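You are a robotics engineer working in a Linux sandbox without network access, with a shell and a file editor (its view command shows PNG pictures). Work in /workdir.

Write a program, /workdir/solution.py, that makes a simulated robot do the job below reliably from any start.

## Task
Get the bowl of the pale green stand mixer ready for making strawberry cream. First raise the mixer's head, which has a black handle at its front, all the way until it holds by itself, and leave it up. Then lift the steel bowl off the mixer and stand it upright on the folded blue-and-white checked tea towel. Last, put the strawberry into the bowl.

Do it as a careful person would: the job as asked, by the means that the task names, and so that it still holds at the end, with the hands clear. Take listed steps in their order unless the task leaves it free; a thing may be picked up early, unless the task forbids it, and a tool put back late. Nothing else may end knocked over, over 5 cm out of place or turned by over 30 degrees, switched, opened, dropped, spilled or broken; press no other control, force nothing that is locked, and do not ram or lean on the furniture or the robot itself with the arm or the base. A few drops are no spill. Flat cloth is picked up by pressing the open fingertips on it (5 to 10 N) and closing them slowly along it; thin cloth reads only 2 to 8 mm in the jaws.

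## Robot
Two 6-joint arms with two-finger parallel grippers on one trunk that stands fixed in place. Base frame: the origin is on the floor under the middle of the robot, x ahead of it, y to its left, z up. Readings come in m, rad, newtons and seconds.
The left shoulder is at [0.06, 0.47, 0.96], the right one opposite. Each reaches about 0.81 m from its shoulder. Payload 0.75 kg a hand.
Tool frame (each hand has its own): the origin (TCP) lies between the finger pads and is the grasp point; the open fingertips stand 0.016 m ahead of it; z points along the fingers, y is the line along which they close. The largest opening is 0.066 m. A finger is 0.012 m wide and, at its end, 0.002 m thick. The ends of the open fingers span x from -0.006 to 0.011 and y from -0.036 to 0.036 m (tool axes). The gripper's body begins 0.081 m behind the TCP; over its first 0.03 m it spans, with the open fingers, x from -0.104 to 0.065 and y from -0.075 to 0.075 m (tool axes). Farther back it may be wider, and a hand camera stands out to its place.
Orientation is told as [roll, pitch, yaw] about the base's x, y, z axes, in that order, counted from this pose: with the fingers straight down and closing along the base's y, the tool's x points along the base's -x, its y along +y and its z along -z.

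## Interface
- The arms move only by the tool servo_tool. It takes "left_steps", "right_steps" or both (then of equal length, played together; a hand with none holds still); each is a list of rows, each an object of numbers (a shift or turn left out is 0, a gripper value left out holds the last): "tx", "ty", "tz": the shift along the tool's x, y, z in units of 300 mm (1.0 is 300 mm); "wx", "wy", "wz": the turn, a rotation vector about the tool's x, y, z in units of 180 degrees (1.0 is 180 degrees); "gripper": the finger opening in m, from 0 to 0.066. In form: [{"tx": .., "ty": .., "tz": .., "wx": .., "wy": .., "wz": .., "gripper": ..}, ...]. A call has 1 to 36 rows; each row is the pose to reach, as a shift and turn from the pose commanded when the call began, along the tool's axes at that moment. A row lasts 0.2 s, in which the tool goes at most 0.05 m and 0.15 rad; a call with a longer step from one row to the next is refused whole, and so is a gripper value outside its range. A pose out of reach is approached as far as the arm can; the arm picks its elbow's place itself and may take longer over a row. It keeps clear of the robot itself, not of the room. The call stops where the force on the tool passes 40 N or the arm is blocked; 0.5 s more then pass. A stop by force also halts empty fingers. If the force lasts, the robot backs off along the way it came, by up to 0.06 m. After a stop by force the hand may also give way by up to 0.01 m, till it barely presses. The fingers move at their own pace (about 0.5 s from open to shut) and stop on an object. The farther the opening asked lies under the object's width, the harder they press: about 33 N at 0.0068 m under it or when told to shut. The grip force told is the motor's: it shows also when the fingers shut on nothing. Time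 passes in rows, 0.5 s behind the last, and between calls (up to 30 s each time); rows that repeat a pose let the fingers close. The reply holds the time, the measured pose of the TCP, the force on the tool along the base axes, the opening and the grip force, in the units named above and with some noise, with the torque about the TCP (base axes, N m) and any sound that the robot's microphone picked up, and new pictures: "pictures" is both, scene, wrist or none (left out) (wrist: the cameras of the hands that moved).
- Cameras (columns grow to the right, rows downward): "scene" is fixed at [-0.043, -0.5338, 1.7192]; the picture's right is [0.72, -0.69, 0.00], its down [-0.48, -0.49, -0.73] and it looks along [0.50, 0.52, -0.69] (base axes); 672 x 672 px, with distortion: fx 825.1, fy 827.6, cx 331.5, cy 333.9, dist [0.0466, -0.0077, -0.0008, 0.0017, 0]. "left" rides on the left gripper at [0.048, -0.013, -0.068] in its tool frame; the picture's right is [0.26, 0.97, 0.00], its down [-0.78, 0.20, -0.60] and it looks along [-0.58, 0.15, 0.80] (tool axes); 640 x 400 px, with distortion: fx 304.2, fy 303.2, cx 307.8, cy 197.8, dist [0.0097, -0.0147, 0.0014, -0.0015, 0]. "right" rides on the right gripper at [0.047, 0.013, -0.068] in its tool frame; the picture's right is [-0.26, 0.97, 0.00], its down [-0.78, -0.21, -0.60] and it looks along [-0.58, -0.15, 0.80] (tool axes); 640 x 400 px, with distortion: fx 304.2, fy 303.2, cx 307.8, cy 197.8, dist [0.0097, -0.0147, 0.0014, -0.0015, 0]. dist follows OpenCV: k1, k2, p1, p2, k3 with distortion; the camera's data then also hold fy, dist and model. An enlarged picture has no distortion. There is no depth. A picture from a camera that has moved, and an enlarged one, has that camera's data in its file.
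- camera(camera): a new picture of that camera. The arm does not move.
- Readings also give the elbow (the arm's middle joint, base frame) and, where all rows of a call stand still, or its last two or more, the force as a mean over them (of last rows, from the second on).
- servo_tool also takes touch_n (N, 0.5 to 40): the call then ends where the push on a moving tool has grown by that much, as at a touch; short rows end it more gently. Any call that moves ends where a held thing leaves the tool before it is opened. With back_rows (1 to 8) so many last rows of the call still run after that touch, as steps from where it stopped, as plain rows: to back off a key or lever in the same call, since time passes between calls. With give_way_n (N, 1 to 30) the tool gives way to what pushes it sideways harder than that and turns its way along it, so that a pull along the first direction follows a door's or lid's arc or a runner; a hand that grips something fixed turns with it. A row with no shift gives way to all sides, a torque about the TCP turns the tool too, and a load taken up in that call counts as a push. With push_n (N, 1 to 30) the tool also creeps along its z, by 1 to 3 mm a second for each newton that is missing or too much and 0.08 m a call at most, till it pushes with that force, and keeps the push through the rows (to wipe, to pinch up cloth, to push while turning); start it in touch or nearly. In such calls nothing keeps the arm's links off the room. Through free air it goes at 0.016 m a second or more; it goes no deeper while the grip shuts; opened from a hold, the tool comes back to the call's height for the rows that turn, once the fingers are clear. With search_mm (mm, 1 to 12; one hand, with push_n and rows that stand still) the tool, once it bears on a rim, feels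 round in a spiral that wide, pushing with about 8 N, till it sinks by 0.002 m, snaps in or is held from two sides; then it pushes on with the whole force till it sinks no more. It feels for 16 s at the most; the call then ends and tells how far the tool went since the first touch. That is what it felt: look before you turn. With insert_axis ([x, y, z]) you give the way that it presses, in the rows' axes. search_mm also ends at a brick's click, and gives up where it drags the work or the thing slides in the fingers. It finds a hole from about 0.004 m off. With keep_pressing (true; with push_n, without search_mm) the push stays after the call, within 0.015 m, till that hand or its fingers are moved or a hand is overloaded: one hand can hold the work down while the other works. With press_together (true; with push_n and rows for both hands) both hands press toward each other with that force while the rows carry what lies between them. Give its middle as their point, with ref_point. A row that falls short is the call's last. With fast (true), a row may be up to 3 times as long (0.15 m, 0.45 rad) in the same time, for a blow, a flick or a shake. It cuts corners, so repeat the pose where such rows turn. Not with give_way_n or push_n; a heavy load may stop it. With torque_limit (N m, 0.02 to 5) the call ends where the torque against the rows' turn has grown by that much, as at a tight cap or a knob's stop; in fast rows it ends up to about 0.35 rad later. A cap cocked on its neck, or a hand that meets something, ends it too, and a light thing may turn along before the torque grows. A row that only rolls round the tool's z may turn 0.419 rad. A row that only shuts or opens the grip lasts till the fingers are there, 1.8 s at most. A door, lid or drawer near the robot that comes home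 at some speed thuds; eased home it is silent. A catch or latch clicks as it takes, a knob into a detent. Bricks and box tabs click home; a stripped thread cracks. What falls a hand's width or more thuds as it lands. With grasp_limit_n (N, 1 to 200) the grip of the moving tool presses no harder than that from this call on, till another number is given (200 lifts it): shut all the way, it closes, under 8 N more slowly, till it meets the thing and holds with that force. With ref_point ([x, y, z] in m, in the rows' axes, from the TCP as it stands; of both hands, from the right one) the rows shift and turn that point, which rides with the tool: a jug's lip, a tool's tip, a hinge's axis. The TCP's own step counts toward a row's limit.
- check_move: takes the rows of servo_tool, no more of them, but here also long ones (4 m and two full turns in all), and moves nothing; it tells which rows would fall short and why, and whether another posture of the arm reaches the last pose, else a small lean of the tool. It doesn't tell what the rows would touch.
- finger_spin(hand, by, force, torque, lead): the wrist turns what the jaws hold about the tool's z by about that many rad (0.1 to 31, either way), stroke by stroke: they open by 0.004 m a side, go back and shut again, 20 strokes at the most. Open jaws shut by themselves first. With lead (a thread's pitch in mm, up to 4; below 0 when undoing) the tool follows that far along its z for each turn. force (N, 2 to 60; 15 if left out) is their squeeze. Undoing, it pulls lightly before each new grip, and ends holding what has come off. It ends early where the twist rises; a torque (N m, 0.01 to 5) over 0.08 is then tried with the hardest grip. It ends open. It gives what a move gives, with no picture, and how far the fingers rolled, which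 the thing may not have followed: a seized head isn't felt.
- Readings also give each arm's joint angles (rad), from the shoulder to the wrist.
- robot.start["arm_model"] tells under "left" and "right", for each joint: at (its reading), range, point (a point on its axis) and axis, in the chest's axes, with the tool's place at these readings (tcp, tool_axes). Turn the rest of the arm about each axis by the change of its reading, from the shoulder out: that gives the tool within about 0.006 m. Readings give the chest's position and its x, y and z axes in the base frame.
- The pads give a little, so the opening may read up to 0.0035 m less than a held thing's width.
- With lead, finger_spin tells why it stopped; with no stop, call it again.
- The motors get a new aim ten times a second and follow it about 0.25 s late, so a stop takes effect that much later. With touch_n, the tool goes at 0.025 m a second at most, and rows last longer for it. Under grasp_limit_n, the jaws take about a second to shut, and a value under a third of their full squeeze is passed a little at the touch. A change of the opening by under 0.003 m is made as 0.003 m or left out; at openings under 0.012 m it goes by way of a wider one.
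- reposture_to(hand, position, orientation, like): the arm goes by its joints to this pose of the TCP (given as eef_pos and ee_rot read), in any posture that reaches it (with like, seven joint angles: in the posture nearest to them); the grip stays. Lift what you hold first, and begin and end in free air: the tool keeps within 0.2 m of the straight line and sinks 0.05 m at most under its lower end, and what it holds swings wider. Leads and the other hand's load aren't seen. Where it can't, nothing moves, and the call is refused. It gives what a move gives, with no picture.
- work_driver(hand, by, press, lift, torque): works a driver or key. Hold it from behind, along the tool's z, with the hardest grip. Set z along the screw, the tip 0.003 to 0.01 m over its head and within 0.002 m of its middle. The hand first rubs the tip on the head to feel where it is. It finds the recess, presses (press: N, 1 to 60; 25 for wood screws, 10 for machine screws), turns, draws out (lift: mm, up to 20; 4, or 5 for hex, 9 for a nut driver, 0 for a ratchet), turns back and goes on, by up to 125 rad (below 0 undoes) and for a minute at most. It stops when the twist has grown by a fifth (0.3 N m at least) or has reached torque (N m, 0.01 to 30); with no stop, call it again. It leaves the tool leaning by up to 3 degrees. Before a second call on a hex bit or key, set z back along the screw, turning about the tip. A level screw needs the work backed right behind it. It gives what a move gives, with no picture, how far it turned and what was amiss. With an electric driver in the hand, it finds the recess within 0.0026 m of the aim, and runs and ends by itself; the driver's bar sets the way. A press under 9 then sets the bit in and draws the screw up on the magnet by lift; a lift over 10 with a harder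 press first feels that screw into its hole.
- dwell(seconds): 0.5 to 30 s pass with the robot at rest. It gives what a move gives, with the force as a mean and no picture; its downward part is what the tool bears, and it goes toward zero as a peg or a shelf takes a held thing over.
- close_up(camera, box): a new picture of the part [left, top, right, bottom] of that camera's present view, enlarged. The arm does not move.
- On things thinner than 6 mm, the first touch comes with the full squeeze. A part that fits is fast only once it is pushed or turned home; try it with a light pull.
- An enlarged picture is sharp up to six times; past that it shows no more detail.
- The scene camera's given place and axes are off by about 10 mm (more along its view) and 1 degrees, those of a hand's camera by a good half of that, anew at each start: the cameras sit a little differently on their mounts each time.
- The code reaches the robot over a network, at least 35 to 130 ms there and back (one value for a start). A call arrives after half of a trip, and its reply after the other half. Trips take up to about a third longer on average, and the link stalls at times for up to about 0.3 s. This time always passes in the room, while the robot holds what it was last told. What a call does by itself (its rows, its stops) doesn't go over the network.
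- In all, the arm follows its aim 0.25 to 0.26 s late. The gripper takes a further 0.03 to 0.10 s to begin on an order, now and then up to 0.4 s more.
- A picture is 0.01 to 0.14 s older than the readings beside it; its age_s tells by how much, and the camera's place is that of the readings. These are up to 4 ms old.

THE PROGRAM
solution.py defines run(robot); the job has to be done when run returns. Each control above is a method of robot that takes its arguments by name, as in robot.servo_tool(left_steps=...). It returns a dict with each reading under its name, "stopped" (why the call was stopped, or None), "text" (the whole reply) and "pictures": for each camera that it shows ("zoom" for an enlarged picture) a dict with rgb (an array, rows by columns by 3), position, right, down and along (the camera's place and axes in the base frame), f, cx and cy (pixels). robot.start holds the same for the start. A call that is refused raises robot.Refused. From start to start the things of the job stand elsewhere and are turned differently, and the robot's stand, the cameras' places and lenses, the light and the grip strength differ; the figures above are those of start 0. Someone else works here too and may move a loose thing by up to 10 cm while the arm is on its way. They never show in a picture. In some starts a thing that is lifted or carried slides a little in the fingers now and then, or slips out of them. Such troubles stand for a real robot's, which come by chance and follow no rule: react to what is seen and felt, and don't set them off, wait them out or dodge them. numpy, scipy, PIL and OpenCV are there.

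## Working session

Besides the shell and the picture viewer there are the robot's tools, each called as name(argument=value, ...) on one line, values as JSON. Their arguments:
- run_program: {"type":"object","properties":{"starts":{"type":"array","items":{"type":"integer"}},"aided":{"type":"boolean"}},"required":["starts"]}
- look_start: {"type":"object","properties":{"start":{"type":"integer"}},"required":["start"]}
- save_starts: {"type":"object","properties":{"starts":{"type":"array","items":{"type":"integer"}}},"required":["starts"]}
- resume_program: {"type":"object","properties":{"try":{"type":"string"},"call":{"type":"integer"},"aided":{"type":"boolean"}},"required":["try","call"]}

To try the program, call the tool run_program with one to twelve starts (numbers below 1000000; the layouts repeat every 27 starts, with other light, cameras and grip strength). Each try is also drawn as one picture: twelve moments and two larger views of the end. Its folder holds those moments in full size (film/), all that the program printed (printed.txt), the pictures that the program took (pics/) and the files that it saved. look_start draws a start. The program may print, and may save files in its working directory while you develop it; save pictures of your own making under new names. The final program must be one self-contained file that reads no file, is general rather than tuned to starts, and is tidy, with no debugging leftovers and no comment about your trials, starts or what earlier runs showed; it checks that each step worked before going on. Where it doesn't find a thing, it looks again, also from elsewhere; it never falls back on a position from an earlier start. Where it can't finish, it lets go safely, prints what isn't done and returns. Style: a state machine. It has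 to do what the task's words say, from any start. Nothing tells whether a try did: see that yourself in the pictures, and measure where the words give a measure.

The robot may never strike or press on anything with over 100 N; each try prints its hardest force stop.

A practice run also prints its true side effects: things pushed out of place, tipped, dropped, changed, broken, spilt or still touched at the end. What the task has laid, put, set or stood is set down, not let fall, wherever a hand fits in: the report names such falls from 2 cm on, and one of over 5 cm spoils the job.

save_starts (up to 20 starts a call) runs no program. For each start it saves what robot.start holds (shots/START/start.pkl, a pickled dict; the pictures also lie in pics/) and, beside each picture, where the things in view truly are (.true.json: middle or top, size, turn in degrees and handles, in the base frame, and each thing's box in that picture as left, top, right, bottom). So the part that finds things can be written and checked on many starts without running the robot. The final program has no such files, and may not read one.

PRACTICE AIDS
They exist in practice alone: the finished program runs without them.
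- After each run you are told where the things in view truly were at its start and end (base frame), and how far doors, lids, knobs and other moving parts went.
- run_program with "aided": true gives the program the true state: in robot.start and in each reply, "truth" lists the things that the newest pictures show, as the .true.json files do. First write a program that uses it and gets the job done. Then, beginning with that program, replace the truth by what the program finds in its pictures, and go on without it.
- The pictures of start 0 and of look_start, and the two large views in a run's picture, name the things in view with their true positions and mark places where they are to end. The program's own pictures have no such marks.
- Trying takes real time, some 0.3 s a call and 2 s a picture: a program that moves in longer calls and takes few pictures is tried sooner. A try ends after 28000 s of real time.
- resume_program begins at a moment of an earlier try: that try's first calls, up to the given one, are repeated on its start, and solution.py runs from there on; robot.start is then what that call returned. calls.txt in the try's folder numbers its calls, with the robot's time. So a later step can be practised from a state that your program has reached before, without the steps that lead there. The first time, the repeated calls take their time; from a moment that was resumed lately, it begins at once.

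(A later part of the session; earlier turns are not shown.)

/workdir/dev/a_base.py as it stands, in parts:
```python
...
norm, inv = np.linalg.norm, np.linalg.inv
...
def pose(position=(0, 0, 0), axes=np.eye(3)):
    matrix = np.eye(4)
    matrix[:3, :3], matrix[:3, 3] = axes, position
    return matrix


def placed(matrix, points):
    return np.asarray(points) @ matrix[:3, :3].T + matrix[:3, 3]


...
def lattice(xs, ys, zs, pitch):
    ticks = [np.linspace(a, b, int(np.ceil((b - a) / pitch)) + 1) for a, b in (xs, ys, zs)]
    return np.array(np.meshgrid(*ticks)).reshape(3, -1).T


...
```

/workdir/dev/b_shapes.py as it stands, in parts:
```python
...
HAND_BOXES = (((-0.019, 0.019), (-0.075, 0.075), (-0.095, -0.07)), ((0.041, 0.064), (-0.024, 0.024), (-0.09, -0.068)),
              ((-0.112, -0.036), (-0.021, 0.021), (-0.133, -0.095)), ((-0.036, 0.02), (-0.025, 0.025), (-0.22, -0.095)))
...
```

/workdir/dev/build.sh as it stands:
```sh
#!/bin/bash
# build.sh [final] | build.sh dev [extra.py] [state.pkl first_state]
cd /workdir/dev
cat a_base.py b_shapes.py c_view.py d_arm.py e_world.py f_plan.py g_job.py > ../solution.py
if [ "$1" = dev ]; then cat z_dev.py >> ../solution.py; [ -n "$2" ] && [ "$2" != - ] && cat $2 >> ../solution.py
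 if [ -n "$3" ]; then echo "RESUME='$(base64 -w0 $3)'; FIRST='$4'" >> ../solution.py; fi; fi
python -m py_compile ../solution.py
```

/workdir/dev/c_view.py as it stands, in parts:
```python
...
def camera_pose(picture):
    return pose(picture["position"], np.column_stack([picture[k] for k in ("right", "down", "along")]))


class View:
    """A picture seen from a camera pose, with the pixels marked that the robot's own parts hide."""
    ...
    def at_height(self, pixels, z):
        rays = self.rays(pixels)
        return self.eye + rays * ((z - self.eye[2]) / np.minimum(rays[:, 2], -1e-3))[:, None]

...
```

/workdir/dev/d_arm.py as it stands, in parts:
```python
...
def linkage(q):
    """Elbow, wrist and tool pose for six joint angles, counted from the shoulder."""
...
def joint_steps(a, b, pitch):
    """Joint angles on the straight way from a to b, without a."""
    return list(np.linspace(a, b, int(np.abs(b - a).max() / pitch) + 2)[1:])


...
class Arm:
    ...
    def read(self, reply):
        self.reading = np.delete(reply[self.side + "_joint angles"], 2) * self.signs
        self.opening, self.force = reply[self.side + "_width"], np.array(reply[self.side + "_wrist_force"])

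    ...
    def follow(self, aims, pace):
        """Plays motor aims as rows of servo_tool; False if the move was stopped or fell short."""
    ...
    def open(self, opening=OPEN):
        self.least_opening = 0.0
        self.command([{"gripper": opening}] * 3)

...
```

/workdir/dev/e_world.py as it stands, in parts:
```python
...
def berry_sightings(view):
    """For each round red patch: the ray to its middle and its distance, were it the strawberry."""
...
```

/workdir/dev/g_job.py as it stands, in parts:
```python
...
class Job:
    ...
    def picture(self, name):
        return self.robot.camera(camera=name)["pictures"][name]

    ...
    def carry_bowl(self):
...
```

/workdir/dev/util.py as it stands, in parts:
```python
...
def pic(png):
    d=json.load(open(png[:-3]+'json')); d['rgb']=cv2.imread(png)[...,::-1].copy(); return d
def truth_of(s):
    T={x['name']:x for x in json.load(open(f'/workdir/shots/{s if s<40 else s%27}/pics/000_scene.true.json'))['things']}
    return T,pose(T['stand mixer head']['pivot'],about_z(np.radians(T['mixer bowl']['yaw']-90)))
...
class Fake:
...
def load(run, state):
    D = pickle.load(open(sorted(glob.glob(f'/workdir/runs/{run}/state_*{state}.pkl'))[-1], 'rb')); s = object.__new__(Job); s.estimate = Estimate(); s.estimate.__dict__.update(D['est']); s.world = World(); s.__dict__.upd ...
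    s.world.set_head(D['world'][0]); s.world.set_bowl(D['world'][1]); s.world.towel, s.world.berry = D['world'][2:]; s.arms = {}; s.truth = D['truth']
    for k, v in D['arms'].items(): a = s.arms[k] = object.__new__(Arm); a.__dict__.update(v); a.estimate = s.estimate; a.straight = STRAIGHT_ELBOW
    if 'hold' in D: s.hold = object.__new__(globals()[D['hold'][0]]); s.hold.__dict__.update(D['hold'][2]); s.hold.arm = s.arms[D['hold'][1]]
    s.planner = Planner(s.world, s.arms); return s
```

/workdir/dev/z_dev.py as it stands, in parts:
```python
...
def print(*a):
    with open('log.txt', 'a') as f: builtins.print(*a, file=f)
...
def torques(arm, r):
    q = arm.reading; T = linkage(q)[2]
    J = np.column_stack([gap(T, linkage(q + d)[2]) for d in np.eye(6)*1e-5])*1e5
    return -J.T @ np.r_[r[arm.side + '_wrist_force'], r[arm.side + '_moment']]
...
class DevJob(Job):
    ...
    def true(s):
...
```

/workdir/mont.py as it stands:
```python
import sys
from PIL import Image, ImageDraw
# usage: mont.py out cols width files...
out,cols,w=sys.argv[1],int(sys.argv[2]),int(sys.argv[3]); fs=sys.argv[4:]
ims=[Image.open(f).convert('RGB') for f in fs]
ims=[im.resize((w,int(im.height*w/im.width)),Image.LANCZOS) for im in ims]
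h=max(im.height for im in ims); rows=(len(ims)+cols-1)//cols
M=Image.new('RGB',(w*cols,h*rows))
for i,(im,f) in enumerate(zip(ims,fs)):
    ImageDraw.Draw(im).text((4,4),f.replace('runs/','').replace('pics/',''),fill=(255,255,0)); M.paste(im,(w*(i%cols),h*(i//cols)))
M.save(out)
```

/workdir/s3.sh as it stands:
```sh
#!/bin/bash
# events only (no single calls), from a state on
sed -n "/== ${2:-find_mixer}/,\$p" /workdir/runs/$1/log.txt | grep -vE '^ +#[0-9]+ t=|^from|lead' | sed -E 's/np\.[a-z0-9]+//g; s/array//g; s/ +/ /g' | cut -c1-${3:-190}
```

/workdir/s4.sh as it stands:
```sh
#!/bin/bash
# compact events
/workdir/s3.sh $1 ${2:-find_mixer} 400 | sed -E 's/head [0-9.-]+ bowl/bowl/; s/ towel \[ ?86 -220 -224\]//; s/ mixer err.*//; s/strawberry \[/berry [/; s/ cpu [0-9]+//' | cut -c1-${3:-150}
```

```bash
cd /workdir; ./s4.sh 038_start44 check_berry 150 | head -14; ./s4.sh 038_start49 check_berry 150 | head -11;  ./s4.sh 038_start45 check_berry 150 | head -14; ./s4.sh 038_start41 check_berry 150 | head -11; python mont.py /tmp/a.png 3 520 runs/038_start44/fit_08[46].jpg runs/038_start49/fit_10[57].jpg runs/038_start45/fit_068.jpg runs/038_start41/fit_147.jpg
```

```text
== check_berry call 79 bowl [ 71 -224 -140] tilt 0 yaw 42 foot 0.767 berry [ 372 -157 -214]
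 look#80 scene True head:131/161 handle:38/40 foot:14/19 rim:50/51 shift [0.6 0. 0. ] [-0. -0. -0.] |z| 0.4
* find_berry [ 381 -158 -215]
== grasp_berry call 80 bowl [ 71 -224 -140] tilt 0 yaw 42 foot 0.767 berry [ 372 -157 -214]
* berry_grip left tilt 40 goal [ 70 -191 -173] 24 [-1. 0.7 1.4 -0. 0.4 0. ] [-0.6 0.7 1. -0. 1.1 0. ]
 look#84 left True head:13/24 handle:0/0 foot:6/10 rim:62/75 shift [-8.7 1.9 1.9] [-0.6 -7.1 7.5] |z| 3.2
* berry_grip left tilt 40 goal [ 70 -191 -173] 24 [-1. 0.7 1.4 -0.1 0.4 0.1] [-0.6 0.7 1. -0. 1.1 0. ]
 look#86 left False head:0/0 handle:0/0 foot:0/17 rim:0/0 shift [0. 0. 0.] [0. 0. 0.] |z| 0.1
* find_berry [ 363 -182 -215]
Trouble: the strawberry is not where it was.
== recover call 86 bowl [ 71 -224 -140] tilt 0 yaw 42 foot 0.767 berry [ 372 -157 -214]
== check_head call 86 bowl [ 71 -224 -140] tilt 0 yaw 42 foot 0.767 berry [ 372 -157 -214]
 look#87 scene True rim:82/88 foot:12/32 shift [ 0.1 1. -0.2] [ 0. -0. 0.] |z| 0.2
* find_head 48.5
== check_berry call 100 bowl [ 81 -223 -140] tilt 0 yaw 53 foot 0.767 towel [ 85 -221 -224] berry [ 397 -215 -214]
 look#101 scene True head:83/88 handle:40/40 foot:17/20 rim:86/90 shift [ 0.2 -0. -0.2] [-0. -0. 0.] |z| 0.2
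* find_berry [ 396 -217 -215]
== grasp_berry call 101 bowl [ 81 -223 -140] tilt 0 yaw 53 foot 0.767 towel [ 85 -221 -224] berry [ 397 -215 -214]
* berry_grip left tilt 40 goal [ 75 -192 -173] 24 [-1.1 0.6 1.6 0.1 0.2 -0.2] [-0.6 0.7 1. -0. 1.1 0. ]
 look#105 left True head:48/56 handle:0/0 foot:3/15 rim:69/90 shift [ 0.7 4. 13.5] [ 2.4 -0.9 -0.2] |z| 1.1
* berry_grip left tilt 40 goal [ 75 -192 -173] 24 [-1. 0.6 1.6 -0.7 0.3 0.9] [-0.6 0.7 1. -0. 1.1 0. ]
 look#107 left False head:0/0 handle:0/0 foot:0/7 rim:0/0 shift [0. 0. 0.] [0. 0. 0.] |z| 0.0
* find_berry [ 418 -196 -215]
Trouble: the strawberry is not where it was.
== recover call 107 bowl [ 81 -223 -140] tilt 0 yaw 53 foot 0.767 towel [ 85 -221 -224] berry [ 397 -215 -214]
== check_berry call 63 bowl [ 85 -222 -140] tilt 0 yaw 22 foot 0.767 towel [ 85 -219 -224] berry [ 334 -204 -214]
 look#64 scene True head:136/165 handle:37/40 foot:5/16 rim:87/90 shift [ 0.6 -0.2 -0.1] [ 0. -0. -0.] |z| 0.2
* find_berry [ 343 -204 -215]
== grasp_berry call 64 bowl [ 85 -222 -140] tilt 0 yaw 22 foot 0.767 towel [ 85 -219 -224] berry [ 334 -204 -214]
* berry_grip left tilt 40 goal [ 74 -198 -173] 24 [-1.1 0.6 1.6 0.1 0.2 -0.1] [-0.8 0.7 1. 0.3 1.1 -0.7]
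 look#66 left True head:77/77 handle:0/0 foot:10/12 rim:54/83 shift [ 0. -1.6 3.9] [ 1.4 -0. 2. ] |z| 1.1
* berry_grip left tilt 40 goal [ 106 -190 -173] 31 [-1. 0.6 1.6 -0.7 0.4 0.9] [-0.6 0.6 1.2 -0.4 1. 0.8]
 look#68 left False head:0/0 handle:0/0 foot:5/20 rim:0/0 shift [0. 0. 0.] [0. 0. 0.] |z| 0.7
* find_berry [ 346 -190 -215]
* find_berry [ 349 -187 -215]
Trouble: the fingers missed the strawberry.
== recover call 76 bowl [ 85 -222 -140] tilt 0 yaw 22 foot 0.767 towel [ 85 -219 -224] berry [ 334 -204 -214]
* let go bowl [ 85 -222 -140] tilt 0 yaw 22 foot 0.767 towel [ 85 -219 -224] berry [ 334 -204 -214]
== check_head call 81 bowl [ 85 -222 -140] tilt 0 yaw 22 foot 0.767 towel [ 85 -219 -224] berry [ 334 -204 -214]
== check_berry call 142 bowl [ 77 -222 -140] tilt 0 yaw 64 foot 0.767 berry [ 266 -168 -214]
 look#143 scene True head:148/171 handle:40/40 foot:7/19 rim:77/81 shift [ 0.4 -0.8 -0.3] [ 0. 0. -0.] |z| 0.2
* find_berry [ 279 -166 -215]
== grasp_berry call 143 bowl [ 77 -222 -140] tilt 0 yaw 64 foot 0.767 berry [ 266 -168 -214]
* berry_grip left tilt 50 goal [ 81 -189 -173] 24 [-1.1 0.7 1.6 1.4 0.4 -1.8] [-0.6 0.7 1. -0. 1.1 0. ]
 look#147 left False head:18/18 handle:0/0 foot:4/30 rim:6/9 shift [0. 0. 0.] [0. 0. 0.] |z| 1.4
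* find_berry [ 339 -169 -215]
Trouble: the strawberry is not where it was.
== recover call 147 bowl [ 77 -222 -140] tilt 0 yaw 64 foot 0.767 berry [ 325 -156 -214]
== check_head call 147 bowl [ 77 -222 -140] tilt 0 yaw 64 foot 0.767 berry [ 325 -156 -214]
 look#148 scene True rim:68/73 foot:9/19 shift [ 0.3 0.2 -0.1] [0. 0. 0.] |z| 0.1
```

View /tmp/a.png

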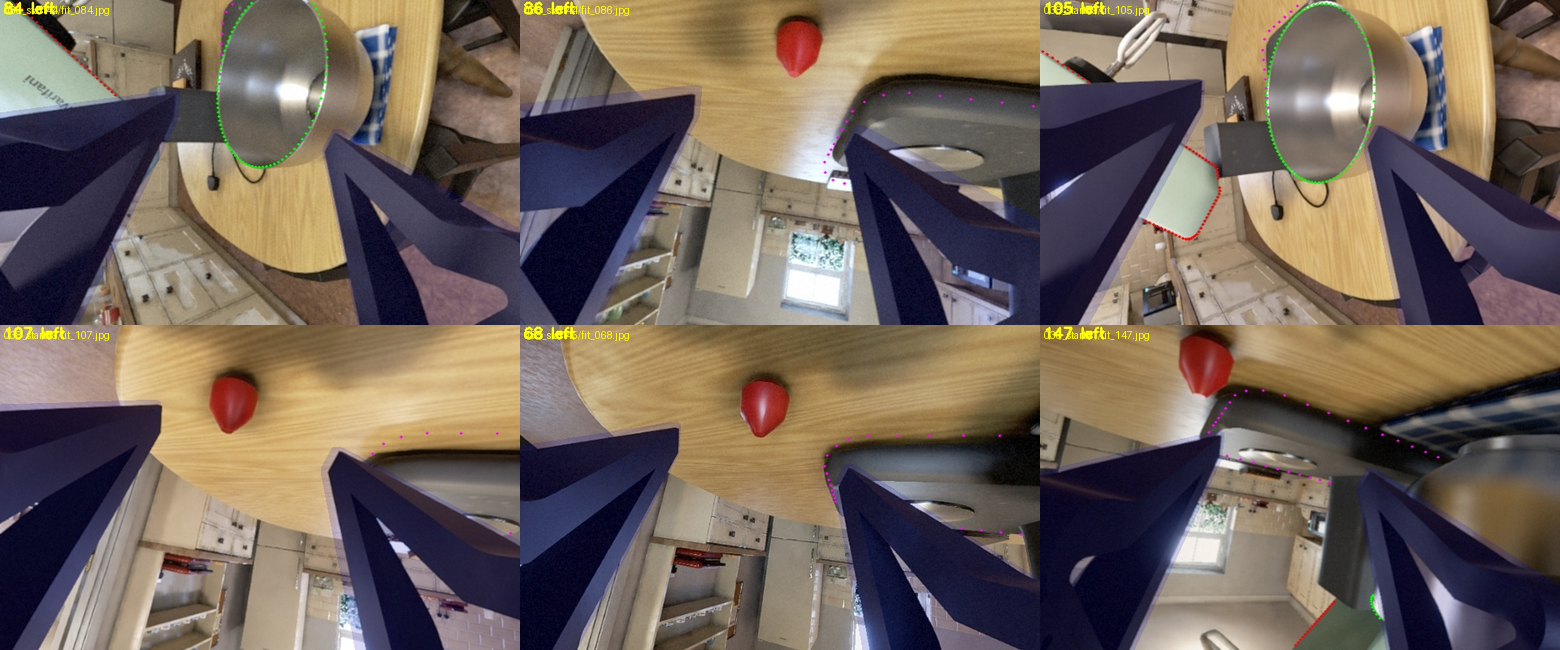

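```bash
cd /workdir/dev; cat > t12.py <<'EOF'
exec(open('/workdir/dev/util.py').read())
import os
print({tuple(truth_of(n)[0]['hulled strawberry'].get('size')) for n in range(27)})
out=[]
for d in sorted(glob.glob('/workdir/runs/03[12578]_start*')):
    fs=sorted(f for f in glob.glob(d+'/pics/*.png') if 'scene' not in f)
    prev=None
    for f in fs:
        p=pic(f); v=View(p,camera_pose(p)); S=berry_sightings(v); n=int(os.path.basename(f)[:3])
        cur=(n,v.eye,*S[0]) if S else None
        if cur and prev and n-prev[0]==2 and 0.03<norm(cur[1]-prev[1])<0.09 and cur[3]<0.16 and prev[3]>cur[3]:
            a=prev[2]*prev[3]-cur[2]*cur[3]; b=cur[1]-prev[1]; k=a@b/(a@a)
            out.append(k); print(d[-11:],n,'d',round(prev[3]*1e3),round(cur[3]*1e3),'k',round(k,3),'res',round(norm(b-k*a)*1e3,1),'elev',round(np.degrees(np.arcsin(-cur[2][2]))))
        prev=cur
print(np.mean(out),np.std(out))
EOF
python t12.py
```

```text
{(0.034, 0.034, 0.036)}
031_start11 148 d 195 135 k 0.984 res 1.4 elev 27
/031_start2 109 d 188 141 k 0.936 res 1.7 elev 16
/032_start1 92 d 187 135 k 0.938 res 2.9 elev 32
/032_start6 89 d 179 115 k 0.94 res 2.7 elev 29
/035_start6 91 d 181 116 k 0.954 res 2.6 elev 28
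/037_start5 90 d 174 124 k 1.005 res 2.1 elev 83
/037_start5 111 d 167 112 k 0.99 res 2.6 elev 21
038_start40 98 d 179 120 k 0.985 res 1.4 elev 30
038_start41 185 d 191 142 k 0.939 res 1.8 elev 25
038_start43 87 d 168 115 k 0.954 res 2.8 elev 37
038_start45 111 d 176 112 k 0.972 res 2.9 elev 28
038_start46 91 d 173 120 k 0.974 res 1.3 elev 32
038_start46 118 d 174 119 k 0.96 res 0.9 elev 32
038_start46 131 d 173 117 k 0.973 res 1.2 elev 32
038_start46 144 d 173 117 k 0.977 res 1.4 elev 33
038_start46 157 d 175 118 k 0.969 res 1.2 elev 32
038_start46 170 d 173 117 k 0.975 res 1.5 elev 33
038_start47 122 d 176 122 k 0.984 res 2.7 elev 21
038_start48 91 d 192 126 k 0.95 res 7.6 elev 30
038_start50 91 d 186 130 k 0.948 res 4.1 elev 81
0.965380824842541 0.019342144702333277
```

```bash
cd /workdir; sed -n '/== grasp_berry call 62/,/== check_head call/p' runs/038_start46/log.txt | cut -c1-330 | head -24; python mont.py /tmp/a.png 2 700 runs/038_start46/film/$(ls runs/038_start46/film | sed -n 9p) runs/038_start46/pics/000_scene.png; ls runs/038_start46/film
```

```text
== grasp_berry call 62 cpu 16 head 50.0 bowl [  76 -219 -140] tilt 0 yaw 27 foot 0.767 towel [  86 -220 -224] strawberry [ 443 -212 -214]
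* berry_grip left tilt 40 goal [  76 -186 -173] 24 [-1.2  0.5  1.7 -0.2  0.2  0.3] [-0.6  0.5  1.3 -0.   0.9  0. ]
   #63 t=160 r rows=36 F=[14.2, 3.7, 7.3] w=0.066 g=0.1 p [530 166 197] q [ 0.27 -0.18  1.55 -0.53  1.23 -0.29]
   #64 t=162 r rows=10 F=[11.5, 0.8, 9.1] w=0.066 g=0.1 p [658  54 174] q [ 0.01 -0.35  1.6  -0.01  1.89 -0.03]
   #65 t=165 l rows=10 F=[-14.3, 4.4, -4.9] w=0.066 g=0.1 p [  41 -352  100] q [-0.2   0.11  1.55 -0.77  1.35 -0.28]
  look#66 left True head:15/37 handle:0/0 foot:9/11 rim:73/82 shift [ 7.6 -1.5 -7.1] [-1.5  0.9 -0.8] |z| 1.2 mixer err [ 2.  3.  1. -4.]
* berry_grip left tilt 40 goal [  76 -186 -173] 24 [-1.2  0.5  1.7 -0.2  0.2  0.3] [-0.6  0.5  1.3 -0.   0.9  0. ]
   #67 t=176 l rows=24 F=[-1.3, 2.2, 3.6] w=0.066 g=0.1 p [ 418 -269 -138] q [-1.23  0.55  1.69 -0.22  0.22  0.28]
  look#68 left False head:0/0 handle:0/0 foot:0/5 rim:0/0 shift [0. 0. 0.] [0. 0. 0.] |z| 0.2 mixer err [ 2.  3.  1. -4.]
* find_berry [ 457 -214 -215]
   #69 t=177 l rows=5 F=[-5.7, 16.1, 5.2] w=0.066 g=0.0 p [ 440 -239 -175] q [-1.24  0.72  1.52 -0.2   0.21  0.25]
* find_berry [ 457 -216 -215]
   #71 t=179 l rows=6 F=[-5.7, 17.3, 6.5] w=0.066 g=0.0 ["left hand out of reach, approached as far as the arm can: row 4 (row 4: the arm would meet the robot's body; short by 0.004 m and 0.0 rad)"] p [ 454 -219 -202] q [-1.25  0.84  1.39 -0.19  0.22  0.24]
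* skip_to stopped (left hand): the arm was blocked (hand on the robot's body); the commanded pose is now the measured one
Trouble: the left arm was stopped.
== recover call 72 cpu 26 head 50.0 bowl [  76 -219 -140] tilt 0 yaw 27 foot 0.767 towel [  86 -220 -224] strawberry [ 443 -212 -214]
* let go head 50.0 bowl [  76 -219 -140] tilt 0 yaw 27 foot 0.767 towel [  86 -220 -224] strawberry [ 443 -212 -214]
   #73 t=181 l rows=3 F=[2.3, -4.3, -0.1] w=0.046 g=0.2 p [ 454 -218 -203] q [-1.25  0.84  1.38 -0.19  0.22  0.24]
   #74 t=186 l rows=19 F=[7.0, -17.4, -4.6] w=0.046 g=0.1 p [ 424 -274  -65] q [-1.24  0.4   1.68 -0.17  0.33  0.21]
   #75 t=187 l rows=3 F=[1.5, -4.9, -6.5] w=0.066 g=0.2 p [ 423 -275  -67] q [-1.24  0.4   1.68 -0.17  0.35  0.21]
== check_head call 75 cpu 26 head 50.0 bowl [  76 -219 -140] tilt 0 yaw 27 foot 0.767 towel [  86 -220 -224] strawberry [ 443 -212 -214]
00_0s.png
01_36s.png
02_58s.png
03_103s.png
04_146s.png
05_187s.png
06_210s.png
07_247s.png
08_267s.png
09_286s.png
10_305s.png
11_312s.png
```

View /tmp/a.png

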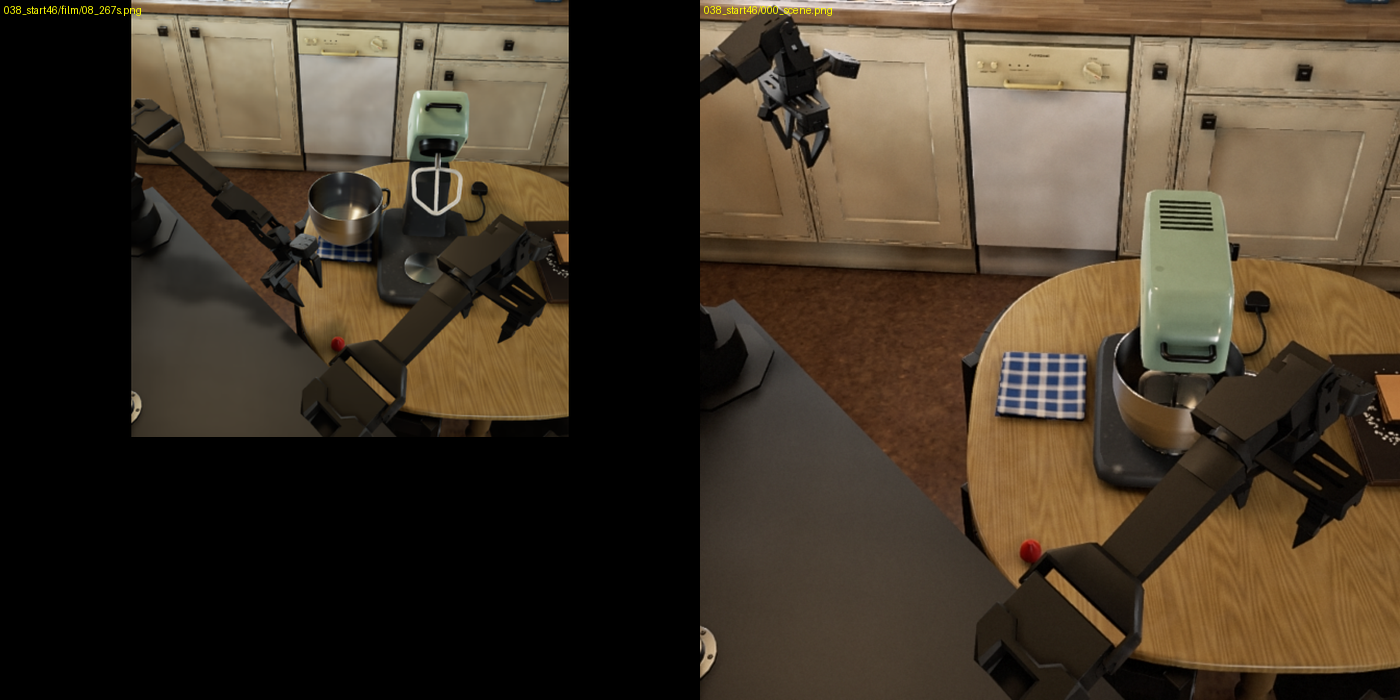

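```bash
cd /workdir/dev; cat > t13.py <<'EOF'
exec(open('/workdir/dev/util.py').read())
s=load('038_start46','072_recover'); a=s.arms['left']
T=pose(a.shoulder)@linkage(a.reading)[2]; print(a.shoulder, T.round(3), a.estimate['left'].round(3))
for box in HAND_BOXES:
    P=placed(T,lattice(*box,1)); print(P[np.argsort(P[:,0])[:4]].round(3).tolist())
e,w,_=linkage(a.reading); print(e+a.shoulder,w+a.shoulder)
for n in (0,3,11):
    p=pic(f'/workdir/shots/{n}/pics/000_scene.png'); 
p=pic('/workdir/runs/038_start46/pics/000_scene.png'); v=View(p,camera_pose(p))
px=np.array([(35,300),(170,441),(316,590)])*672/700
for z in (0.8,0.83,0.86,0.89): print(z, v.at_height(px,z).round(3).tolist())
print(Fake(3).start['arm_model']['left']['point'])
EOF
python t13.py; python ../mont.py /tmp/a.png 2 640 ../shots/3/pics/000_left.png ../shots/3/pics/000_right.png
```

```text
[0.0599 0.4701 0.9598] [[-0.225  0.959  0.171  0.262]
 [ 0.723  0.282 -0.63  -0.13 ]
 [-0.653 -0.018 -0.757  0.784]
 [ 0.     0.     0.     1.   ]] [-0.019  0.002  0.007  0.029 -0.001 -0.007]
[[0.17, -0.077, 0.845], [0.174, -0.093, 0.826], [0.178, -0.105, 0.869], [0.182, -0.121, 0.85]]
[[0.209, -0.034, 0.81], [0.213, -0.047, 0.794], [0.214, -0.05, 0.825], [0.218, -0.064, 0.809]]
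[[0.227, -0.078, 0.908], [0.234, -0.102, 0.879], [0.244, -0.133, 0.958], [0.251, -0.157, 0.929]]
[[0.196, 0.016, 0.938], [0.209, -0.024, 0.974], [0.217, -0.062, 0.843], [0.23, -0.103, 0.88]]
[0.14786734 0.22204832 1.11570677] [ 0.2279215  -0.00368968  0.93505882]
0.8 [[0.176, 0.657, 0.8], [0.175, 0.191, 0.8], [0.178, -0.178, 0.8]]
0.83 [[0.165, 0.62, 0.83], [0.163, 0.166, 0.83], [0.167, -0.193, 0.83]]
0.86 [[0.153, 0.583, 0.86], [0.152, 0.141, 0.86], [0.155, -0.208, 0.86]]
0.89 [[0.141, 0.545, 0.89], [0.14, 0.116, 0.89], [0.143, -0.223, 0.89]]
[[0.06, 0.47, -0.048], [0.06, 0.47, 0.0], [0.06, 0.47, 0.0], [0.0173, 0.4699, 0.3029], [0.2071, 0.4703, 0.3662], [0.3019, 0.4705, 0.3978], [0.3011, 0.4704, 0.2931]]
```

View /tmp/a.png

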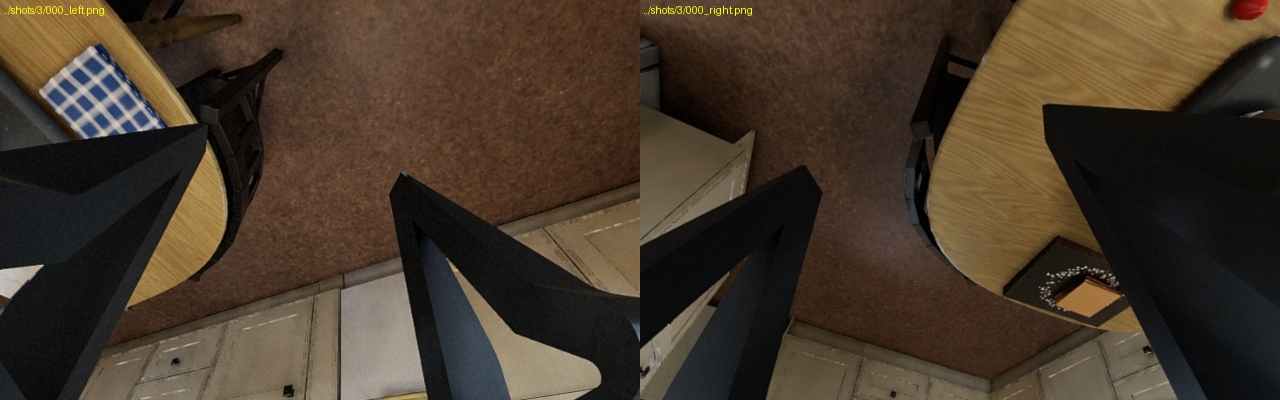

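```bash
cd /workdir; for s in 41 49; do sed -n '/== grasp_bowl/,/== check_head call/p' runs/038_start$s/log.txt | grep -v "^==" | sed -E 's/head [0-9.]+ //; s/towel \[[^]]*\]//; s/strawberry \[[^]]*\]//; s/mixer err.*//; s/ +/ /g' | cut -c1-170 | head -14; echo; done; for s in 42 44 47; do ./s4.sh 038_start$s grasp_bowl | grep -E "rim_grip|moved|let go bowl" | head -5 | sed -E 's/berry \[[^]]*\]//'; done
```

```text
* rim_grip right 285 60 -1 0 [ 90 -219 -66] 30
 #49 t=151 r rows=31 F=[-10.6, -7.5, 2.7] w=0.0656 g=0.0 p [310 -74 6] q [ 0.51 0.3 1.78 -1.69 -0.36 -1.77]
 look#50 right True rim:21/25 foot:12/16 shift [ 1. -1.4 -0.5] [-0.2 -0.2 0.2] |z| 0.5 
 #51 t=153 r rows=5 F=[-12.2, -9.6, 3.5] w=0.0656 g=0.1 p [269 -84 -26] q [ 0.56 0.46 1.64 -1.62 -0.32 -1.82]
 #52 t=154 r rows=3 F=[-9.5, -5.7, 3.6] w=0.0357 g=0.0 p [269 -83 -26] q [ 0.56 0.46 1.64 -1.62 -0.32 -1.83]
 #53 t=156 r rows=7 F=[-13.9, -10.9, 5.5] w=0.0357 g=0.1 p [211 -98 -58] q [ 0.62 0.67 1.38 -1.76 -0.28 -1.65]
 #54 t=157 r rows=3 F=[-6.4, -3.3, 6.4] w=0.008 g=32.9 p [211 -97 -60] q [ 0.62 0.67 1.38 -1.74 -0.27 -1.65]
 #55 t=164 r rows=29 F=[10.8, 6.9, -9.9] w=0.0104 g=33.1 p [210 -93 -55] q [ 0.64 0.66 1.41 -1.65 -0.15 -1.9 ]
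 #56 t=166 r rows=6 F=[20.7, 13.3, -28.0] w=0.0109 g=33.5 p [209 -93 -53] q [ 0.65 0.65 1.4 -1.79 -0.15 -1.78]
 #57 t=169 r rows=14 F=[13.9, 10.0, -11.8] w=0.0105 g=33.3 p [211 -98 -55] q [ 0.65 0.65 1.41 -1.7 -0.15 -1.87]
 #58 t=170 r rows=5 F=[18.5, 14.3, -24.7] w=0.0107 g=32.8 p [210 -94 -51] q [ 0.65 0.65 1.41 -1.68 -0.15 -1.87]
* moved bowl [ 209 -2 -116] tilt 2 yaw -4 foot 0.785 nominal [205. 2. -37.] load [ 2. -62. -4. -20. 2. -23.]
Trouble: the bowl does not come up.
 #59 t=173 r rows=11 F=[0.6, 0.2, -0.6] w=0.0109 g=33.1 p [211 -93 -52] q [ 0.65 0.65 1.42 -1.56 -0.15 -2.01]

* rim_grip right 285 60 -1 0 [ 92 -217 -66] 30
 #50 t=160 r rows=31 F=[-9.3, -7.9, 2.5] w=0.0661 g=0.1 p [312 -75 5] q [ 0.5 0.3 1.78 -1.69 -0.36 -1.77]
 look#51 right True rim:23/25 foot:11/17 shift [ 0.4 -2.4 0.1] [-0.2 -0.2 0.4] |z| 0.7 
 #52 t=162 r rows=5 F=[-10.8, -9.4, 4.7] w=0.0661 g=0.1 p [270 -85 -25] q [ 0.55 0.46 1.63 -1.64 -0.32 -1.79]
 #53 t=163 r rows=3 F=[-8.2, -7.7, 2.7] w=0.0361 g=0.0 p [269 -84 -25] q [ 0.55 0.46 1.63 -1.65 -0.32 -1.79]
 #54 t=165 r rows=7 F=[-10.8, -10.1, 5.2] w=0.0361 g=0.2 p [211 -97 -57] q [ 0.6 0.67 1.37 -1.8 -0.27 -1.6 ]
 #55 t=166 r rows=3 F=[-11.4, -8.5, 5.7] w=0.0084 g=32.7 p [211 -97 -57] q [ 0.6 0.67 1.37 -1.8 -0.27 -1.59]
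 #56 t=173 r rows=29 F=[11.6, 8.5, -9.6] w=0.0103 g=32.7 p [211 -99 -55] q [ 0.64 0.65 1.4 -1.69 -0.15 -1.87]
 #57 t=174 r rows=6 F=[21.6, 14.5, -25.5] w=0.0106 g=33.8 p [211 -92 -54] q [ 0.63 0.65 1.4 -1.77 -0.15 -1.79]
 #58 t=176 r rows=4 F=[16.0, 12.7, -26.0] w=0.011 g=33.1 p [210 -95 -52] q [ 0.63 0.65 1.39 -1.82 -0.15 -1.75]
 #59 t=179 r rows=14 F=[10.8, 6.8, -9.7] w=0.011 g=33.2 p [211 -96 -51] q [ 0.63 0.65 1.4 -1.7 -0.14 -1.87]
* moved bowl [ 209 -4 -116] tilt 2 yaw -2 foot 0.787 nominal [206. -0. -35.] load [ -1. -56. -7. 18. 0. -45.]
Trouble: the bowl does not come up.
 #60 t=181 r rows=7 F=[-1.1, 1.5, 1.8] w=0.011 g=33.1 p [211 -96 -50] q [ 0.63 0.65 1.41 -1.55 -0.14 -2.02]

* rim_grip right 285 60 -1 0 [ 91 -217 -66] 30
* moved bowl [ 210 -3 -116] tilt 3 yaw -3 foot 0.786  nominal [205. 1. -32.] load [ 3. -55. -4. 14. -11. -41.]
* moved bowl [ 82 -241 -118] tilt 12 yaw 35 foot 0.758  nominal [ 92. -219. -18.] load [ 1. -25. -4. -14. -17. -10.]
* moved bowl [ 80 -222 -121] tilt 1 yaw 40 foot 0.784  nominal [ 88. -220. -40.] load [ 1. -34. 10. -6. -33. -19.]
* let go bowl [ 76 -224 -137] tilt 4 yaw 40 foot 0.76 
* rim_grip right 285 60 -1 0 [ 89 -221 -66] 30
* moved bowl [ 198 -6 -114] tilt 9 yaw 1 foot 0.771  nominal [203. 1. -23.] load [ -3. -45. -0. 7. 4. -33.]
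* moved bowl [ 79 -238 -119] tilt 13 yaw 38 foot 0.756  nominal [ 90. -218. -21.] load [ -3. -24. -10. -1. 8. -26.]
* moved bowl [ 76 -224 -123] tilt 2 yaw 43 foot 0.78  nominal [ 84. -224. -43.] load [ -3. -26. -6. -13. 15. -17.]
* let go bowl [ 76 -225 -137] tilt 3 yaw 41 foot 0.76 
* rim_grip right 285 60 -1 0 [ 89 -218 -66] 30
* moved bowl [ 205 -6 -114] tilt 7 yaw -1 foot 0.776  nominal [205. 2. -23.] load [ -2. -39. -2. 39. 11. -55.]
* moved bowl [ 83 -242 -121] tilt 14 yaw 37 foot 0.752  nominal [ 89. -220. -19.] load [ -2. -25. 4. 18. 15. -38.]
* moved bowl [ 88 -220 -137] tilt 3 yaw 35 foot 0.764  nominal [ 85. -220. -57.] load [ 2. -35. -1. 1. 26. -38.]
* let go bowl [ 87 -220 -140] tilt 0 yaw 36 foot 0.766 
```

```bash
cd /workdir/dev; cat > x12.py <<'EOF'
def probe(s):
    arm = s.hold.arm; q0 = arm.reading.copy()
    for k in range(9):
        aim = arm.aim.copy(); aim[1] -= 0.015; aim[2] -= 0.008*(k < 3); aim[4] += 0.0
        ok = arm.follow(joint_steps(arm.aim, aim, 0.005) + [aim]*2, 0.3)
        r = s.robot.last
        print('* lead', ((arm.aim - arm.reading)*1e3).round(), 'dq', ((arm.reading - q0)*1e3).round(), 'tau', torques(arm, r).round(1), 'F', norm(arm.force).round(), ok)
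        if not ok: break
    s.picture('scene'); print('*', s.true())
DevJob.probe = probe
EOF
./build.sh dev x12.py ../runs/038_start41/state_054_carry_bowl.pkl probe
```

```text
(no output)
```

resume_program(try="038_start41", call=54, aided=true)

```text
start 41: the program ran to its end; ended at 170 s after 10 calls; force stops 0; side effects: mixer bowl is still touched; picture: runs/039_start41/film.png
truly, at the start (base frame, m): stand mixer head middle [0.708, -0.056, 1.036], turned to -0.0 degrees (shut 0.0, open 50.0); mixer bowl middle [0.663, -0.126, 0.866], turned -45.0 degrees; folded tea towel middle [0.58, 0.127, 0.758], turned -45.0 degrees; hulled strawberry middle [0.489, -0.037, 0.768], turned 125.0 degrees
truly, at the end (base frame, m): stand mixer head middle [0.767, 0.004, 1.111], turned to 49.3 degrees (shut 0.0, open 50.0); mixer bowl middle [0.658, -0.12, 0.867], turned -48.0 degrees; folded tea towel middle [0.58, 0.127, 0.758], turned -45.0 degrees; hulled strawberry middle [0.489, -0.037, 0.768], turned 125.0 degrees; stand mixer beater middle [0.647, -0.117, 1.072], turned to 0.1 degrees (shut 0.0, open 180.0); stand mixer middle [0.7, -0.064, 0.862], turned -45.0 degrees; dining table middle [0.776, -0.143, 0.375], turned -42.0 degrees
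truly, parts that move: stand mixer head turns from 0 (shut) to 50 (open) degrees: -0 at the start, -0 to 49.3 on the way, 49.3 at the end; stand mixer beater turns from 0 (shut) to 180 (open) degrees: 0 at the start, 0 to 0.1 on the way, 0.1 at the end
```

```bash
cd /workdir; grep "^\*" runs/039_start41/log.txt | cut -c1-200; ./s4.sh 031_start11 grasp_bowl | grep -E "rim_grip|moved|let go bowl" | head -10 | sed -E 's/berry \[[^]]*\]//'
```

```text
* lead [ -2. -17. -17.  13.  -3. -25.] dq [  2.   0.  -2. -12.  -2.  12.] tau [-0.6 -0.  -2.   0.2  0.6  0. ] F 9.0 True
* lead [ -0. -32. -20.  37.  -3. -50.] dq [  0.   0.  -7. -36.  -2.  37.] tau [-1.3 -1.6 -3.1  0.3  0.9  0. ] F 10.0 True
* lead [ -0. -47. -24.  17.  -3. -36.] dq [  0.   0. -11. -16.  -2.  23.] tau [-0.5 -3.4 -3.2  0.3  0.4  0. ] F 7.0 True
* lead [ -0. -62. -22.  -1.  -3. -22.] dq [  0.   0. -13.   2.  -2.   9.] tau [ 0.5 -5.1 -2.4  0.3 -0.3  0. ] F 9.0 True
* lead [ -0. -75. -19.  11.  -3. -36.] dq [  0.  -2. -16. -10.  -2.  23.] tau [ 0.3 -5.8 -2.6  0.3 -0.3  0. ] F 11.0 True
* lead [ -0. -88. -19.  13.  -3. -43.] dq [  0.  -4. -16. -12.  -2.  30.] tau [ 0.2 -8.6 -2.7  0.3 -0.6  0. ] F 19.0 True
* lead [  -0. -102.  -17.    4.    1.  -30.] dq [  0.  -5. -18.  -3.  -6.  17.] tau [  1.  -10.   -3.    0.4  -1.    0. ] F 23.0 True
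* lead [  -0. -115.  -17.   -4.    1.  -22.] dq [  0.  -7. -18.   5.  -6.   9.] tau [  1.3 -11.2  -2.6   0.3  -1.4   0. ] F 29.0 True
* lead [  -0. -130.  -15.   34.    1.  -55.] dq [  0.  -7. -20. -33.  -6.  42.] tau [  0.3 -13.4  -5.1   0.6  -0.7   0. ] F 27.0 True
* head 49.3 bowl [ 204   -9 -115] tilt 5 yaw -3 foot 0.781 towel [  86 -220 -224] strawberry [ 266 -168 -214]
* rim_grip right 285 50 -1 0 [ 111 -215 -66] 30
* moved bowl [ 220 -6 -115] tilt 6 yaw -8 foot 0.78  nominal [205. -0. -27.] load [ -1. -48. -16. -12. 0. -13.]
* moved bowl [ 121 -216 -97] tilt 7 yaw 23 foot 0.791  nominal [ 111. -215. -10.] load [ -1. -22. -18. -4. -7. -20.]
* moved bowl [ 127 -208 -114] tilt 2 yaw 32 foot 0.789  nominal [ 125. -211. -38.] load [ 2. -22. -5. -4. 7. -24.]
* let go bowl [ 125 -208 -138] tilt 2 yaw 31 foot 0.763 
* rim_grip left 195 30 -1 0 [ 83 -220 -66] 34
* rim_grip left 270 -20 1 0 [ 83 -220 -66] 34
* moved bowl [ 112 -203 -80] tilt 5 yaw 37 foot 0.817  nominal [ 123. -204. -15.] load [ -1. -21. 1. -8. -17. 20.]
* moved bowl [ 71 -216 -77] tilt 5 yaw 37 foot 0.818  nominal [ 83. -219. -12.] load [ -1. -17. -7. -1. -7. 21.]
* moved bowl [ 84 -219 -119] tilt 1 yaw 36 foot 0.786  nominal [ 84. -220. -42.] load [ -1. -16. -9. -1. -7. 14.]
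```

```bash
cd /workdir; python - <<'EOF'
import cv2,glob
f=sorted(glob.glob('runs/039_start41/pics/*scene.png'))[-1]
a=cv2.imread(f)[130:460,330:660]; a=(255*(a/255.)**.7).astype('uint8'); a=cv2.resize(a,None,fx=2.2,fy=2.2,interpolation=cv2.INTER_CUBIC)
b=cv2.imread('runs/039_start41/film.png'); print(b.shape)
h=b.shape[0]; b=b[int(h*0.55):]; b=cv2.resize(b,(int(b.shape[1]*a.shape[0]/b.shape[0]),a.shape[0]))
import numpy as np; cv2.imwrite('/tmp/a.png',np.hstack([a,b])[:, :1900])
EOF
```

```text
(1000, 1280, 3)
```

View /tmp/a.png

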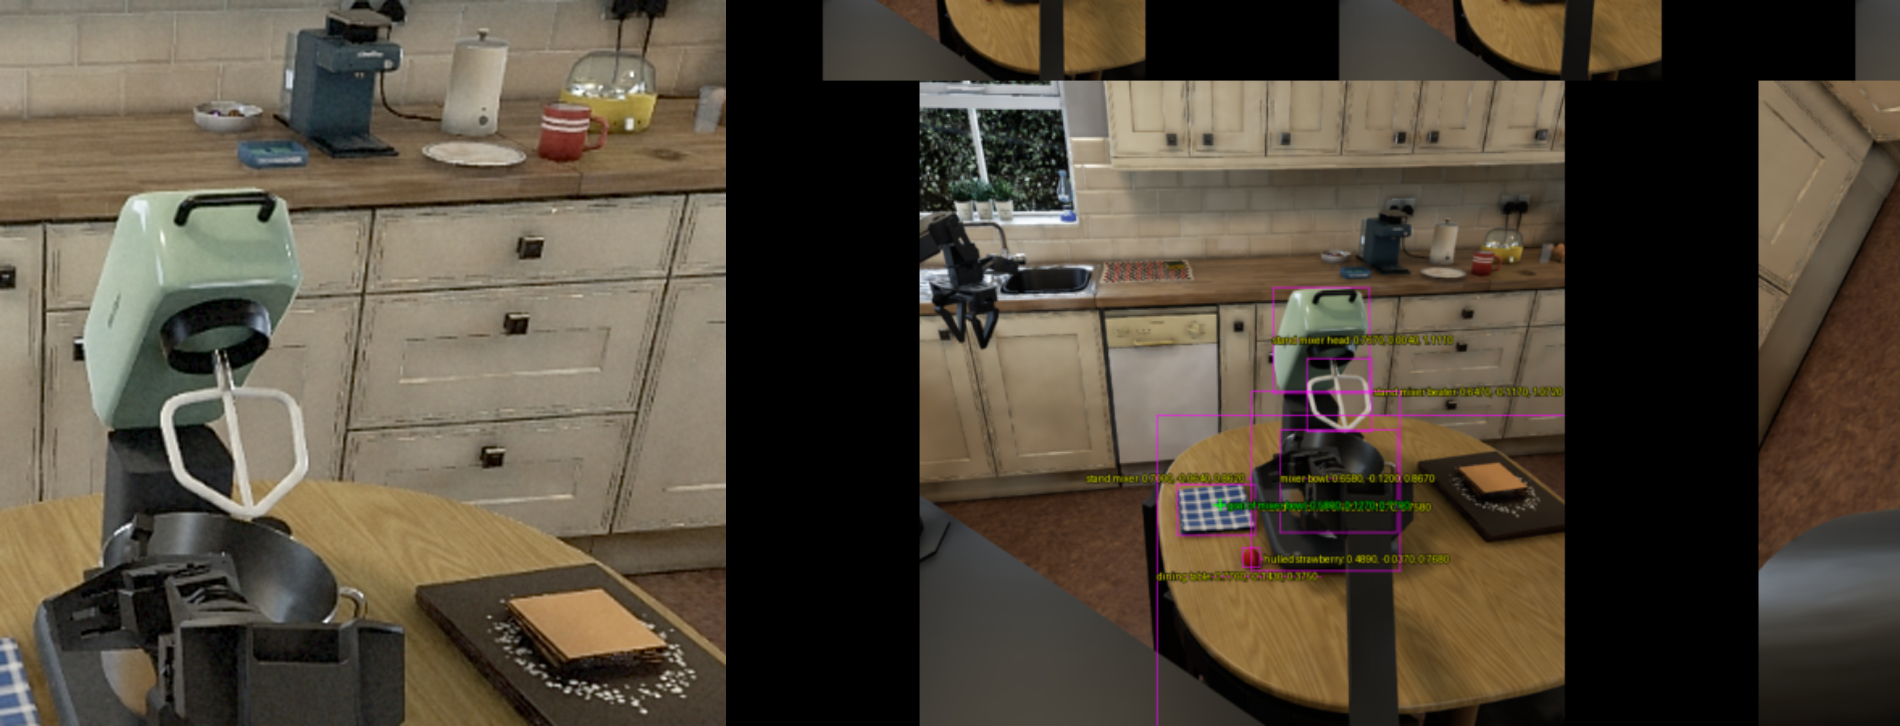

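```bash
cd /workdir; for d in runs/032_* runs/038_* runs/031_* runs/027_*; do python - $d <<'EOF'
import re,sys
t=open(sys.argv[1]+'/log.txt').read()
for m in re.finditer(r'\* rim_grip (\w+ \d+ -?\d+ -?\d+)[^\n]*\n(?:(?!rim_grip).)*?(q \[[^\]]*\])\n== carry_bowl(.*?)\* moved (?:head \S+ )?bowl (\[[^\]]*\] tilt \d+).*?nominal (\[[^\]]*\]) load (\[[^\]]*\]).*?\* moved (?:head \S+ )?bowl (\[[^\]]*\] tilt \d+).*?nominal (\[[^\]]*\])',t,re.S):
    print(re.sub(' +',' ',f"{sys.argv[1][5:]} {m[1]} q{m[2][3:-1].split()[1:3]} calls{m[3].count('rows=')} {m[4]} z{m[5][1:-1].split()[2]} load{m[6][1:-1].split()[1:3]} | {m[7]} {m[8]}").replace("'",""))
EOF
done
```

```text
032_start1 left 285 -40 1 q[0.58, 1.37] calls1 [209 6 -95] tilt 5 z-19. load[-19., -6.] | [ 92 -214 -92] tilt 6 [ 85. -219. -15.]
032_start3 right 300 50 -1 q[0.48, 1.64] calls1 [ 207 -9 -106] tilt 8 z-18. load[-21., -7.] | [ 91 -227 -108] tilt 8 [ 89. -218. -20.]
032_start5 right 0 -50 1 q[0.64, 1.37] calls1 [199 -4 -86] tilt 5 z-21. load[-16., -10.] | [ 84 -227 -85] tilt 4 [ 84. -225. -19.]
032_start6 right 300 50 -1 q[0.52, 1.59] calls1 [ 201 -2 -106] tilt 8 z-21. load[-24., -8.] | [ 75 -218 -100] tilt 8 [ 82. -219. -17.]
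038_start40 right 255 50 -1 q[0.56, 1.5] calls1 [ 201 -9 -105] tilt 8 z-20. load[-22., -4.] | [ 90 -230 -103] tilt 8 [ 90. -220. -18.]
038_start41 right 285 60 -1 q[0.67, 1.38] calls4 [ 209 -2 -116] tilt 2 z-37. load[-62., -4.] | [ 215 -9 -115] tilt 3 [213. -8. -38.]
038_start41 right 285 60 -1 q[0.63, 1.44] calls4 [ 213 -20 -113] tilt 7 z-30. load[-47., -7.] | [ 88 -229 -101] tilt 8 [ 94. -219. -19.]
038_start41 left 255 0 1 q[0.52, 1.45] calls1 [ 72 -246 -107] tilt 1 z-34. load[-11., -13.] | [ 77 -221 -116] tilt 1 [ 88. -219. -43.]
038_start42 right 285 60 -1 q[0.66, 1.39] calls4 [ 210 -3 -116] tilt 3 z-32. load[-55., -4.] | [ 82 -241 -118] tilt 12 [ 92. -219. -18.]
038_start43 right 300 50 -1 q[0.49, 1.62] calls1 [ 203 -5 -103] tilt 9 z-17. load[-17., -8.] | [ 85 -228 -104] tilt 8 [ 87. -222. -20.]
038_start44 right 285 60 -1 q[0.67, 1.38] calls4 [ 198 -6 -114] tilt 9 z-23. load[-45., -0.] | [ 79 -238 -119] tilt 13 [ 90. -218. -21.]
038_start45 right 300 50 -1 q[0.52, 1.57] calls1 [ 204 -7 -105] tilt 8 z-19. load[-19., -10.] | [ 90 -230 -109] tilt 8 [ 90. -222. -21.]
038_start46 right 300 50 -1 q[0.47, 1.64] calls1 [ 205 -4 -111] tilt 9 z-23. load[-26., -6.] | [ 85 -225 -105] tilt 9 [ 88. -220. -18.]
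038_start47 right 285 60 -1 q[0.66, 1.4] calls3 [ 205 -6 -114] tilt 7 z-23. load[-39., -2.] | [ 83 -242 -121] tilt 14 [ 89. -220. -19.]
038_start48 right 300 50 -1 q[0.5, 1.61] calls1 [ 200 -6 -104] tilt 8 z-18. load[-24., 1.] | [ 84 -224 -102] tilt 7 [ 88. -221. -20.]
038_start49 right 285 60 -1 q[0.67, 1.37] calls4 [ 209 -4 -116] tilt 2 z-35. load[-56., -7.] | [ 210 -19 -114] tilt 6 [211. -14. -31.]
038_start50 right 0 -50 1 q[0.62, 1.39] calls1 [201 -5 -95] tilt 4 z-22. load[-24., -2.] | [ 83 -226 -90] tilt 5 [ 83. -221. -18.]
031_start11 right 285 50 -1 q[0.69, 1.25] calls4 [ 220 -6 -115] tilt 6 z-27. load[-48., -16.] | [ 121 -216 -97] tilt 7 [ 111. -215. -10.]
031_start11 left 270 -20 1 q[0.57, 1.37] calls1 [ 112 -203 -80] tilt 5 z-15. load[-21., 1.] | [ 71 -216 -77] tilt 5 [ 83. -219. -12.]
031_start2 right 255 50 -1 q[0.53, 1.54] calls1 [ 200 -15 -111] tilt 13 z-15. load[-16., -4.] | [ 88 -234 -116] tilt 13 [ 86. -222. -20.]
031_start2 left 210 0 1 q[0.57, 1.37] calls1 [ 87 -237 -61] tilt 14 z-14. load[-15., -4.] | [ 91 -213 -67] tilt 13 [ 83. -221. -20.]
031_start3 right 0 -50 1 q[0.64, 1.37] calls1 [208 -10 -91] tilt 8 z-11. load[-15., -1.] | [ 99 -225 -93] tilt 9 [ 91. -222. -12.]
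031_start6 right 0 -50 1 q[0.63, 1.39] calls1 [204 1 -96] tilt 6 z-18. load[-24., -7.] | [ 79 -213 -102] tilt 6 [ 83. -218. -22.]
027_start0 right 15 -50 1 q[0.72, 1.21] calls1 [215 -11 -98] tilt 7 z-15. load[-19., -4.] | [ 134 -219 -98] tilt 8 [ 118. -219. -14.]
027_start0 left 195 0 1 q[0.52, 1.45] calls1 [ 123 -211 -79] tilt 2 z-11. load[-19., -1.] | [ 83 -214 -79] tilt 3 [ 89. -218. -11.]
027_start11 right 285 50 -1 q[0.69, 1.26] calls4 [ 224 -18 -114] tilt 9 z-25. load[-61., 0.] | [ 217 -64 -109] tilt 11 [207. -49. -10.]
027_start7 left 270 -40 1 q[0.58, 1.36] calls1 [ 203 -6 -104] tilt 6 z-18. load[-22., -12.] | [ 83 -228 -98] tilt 6 [ 87. -221. -10.]
```

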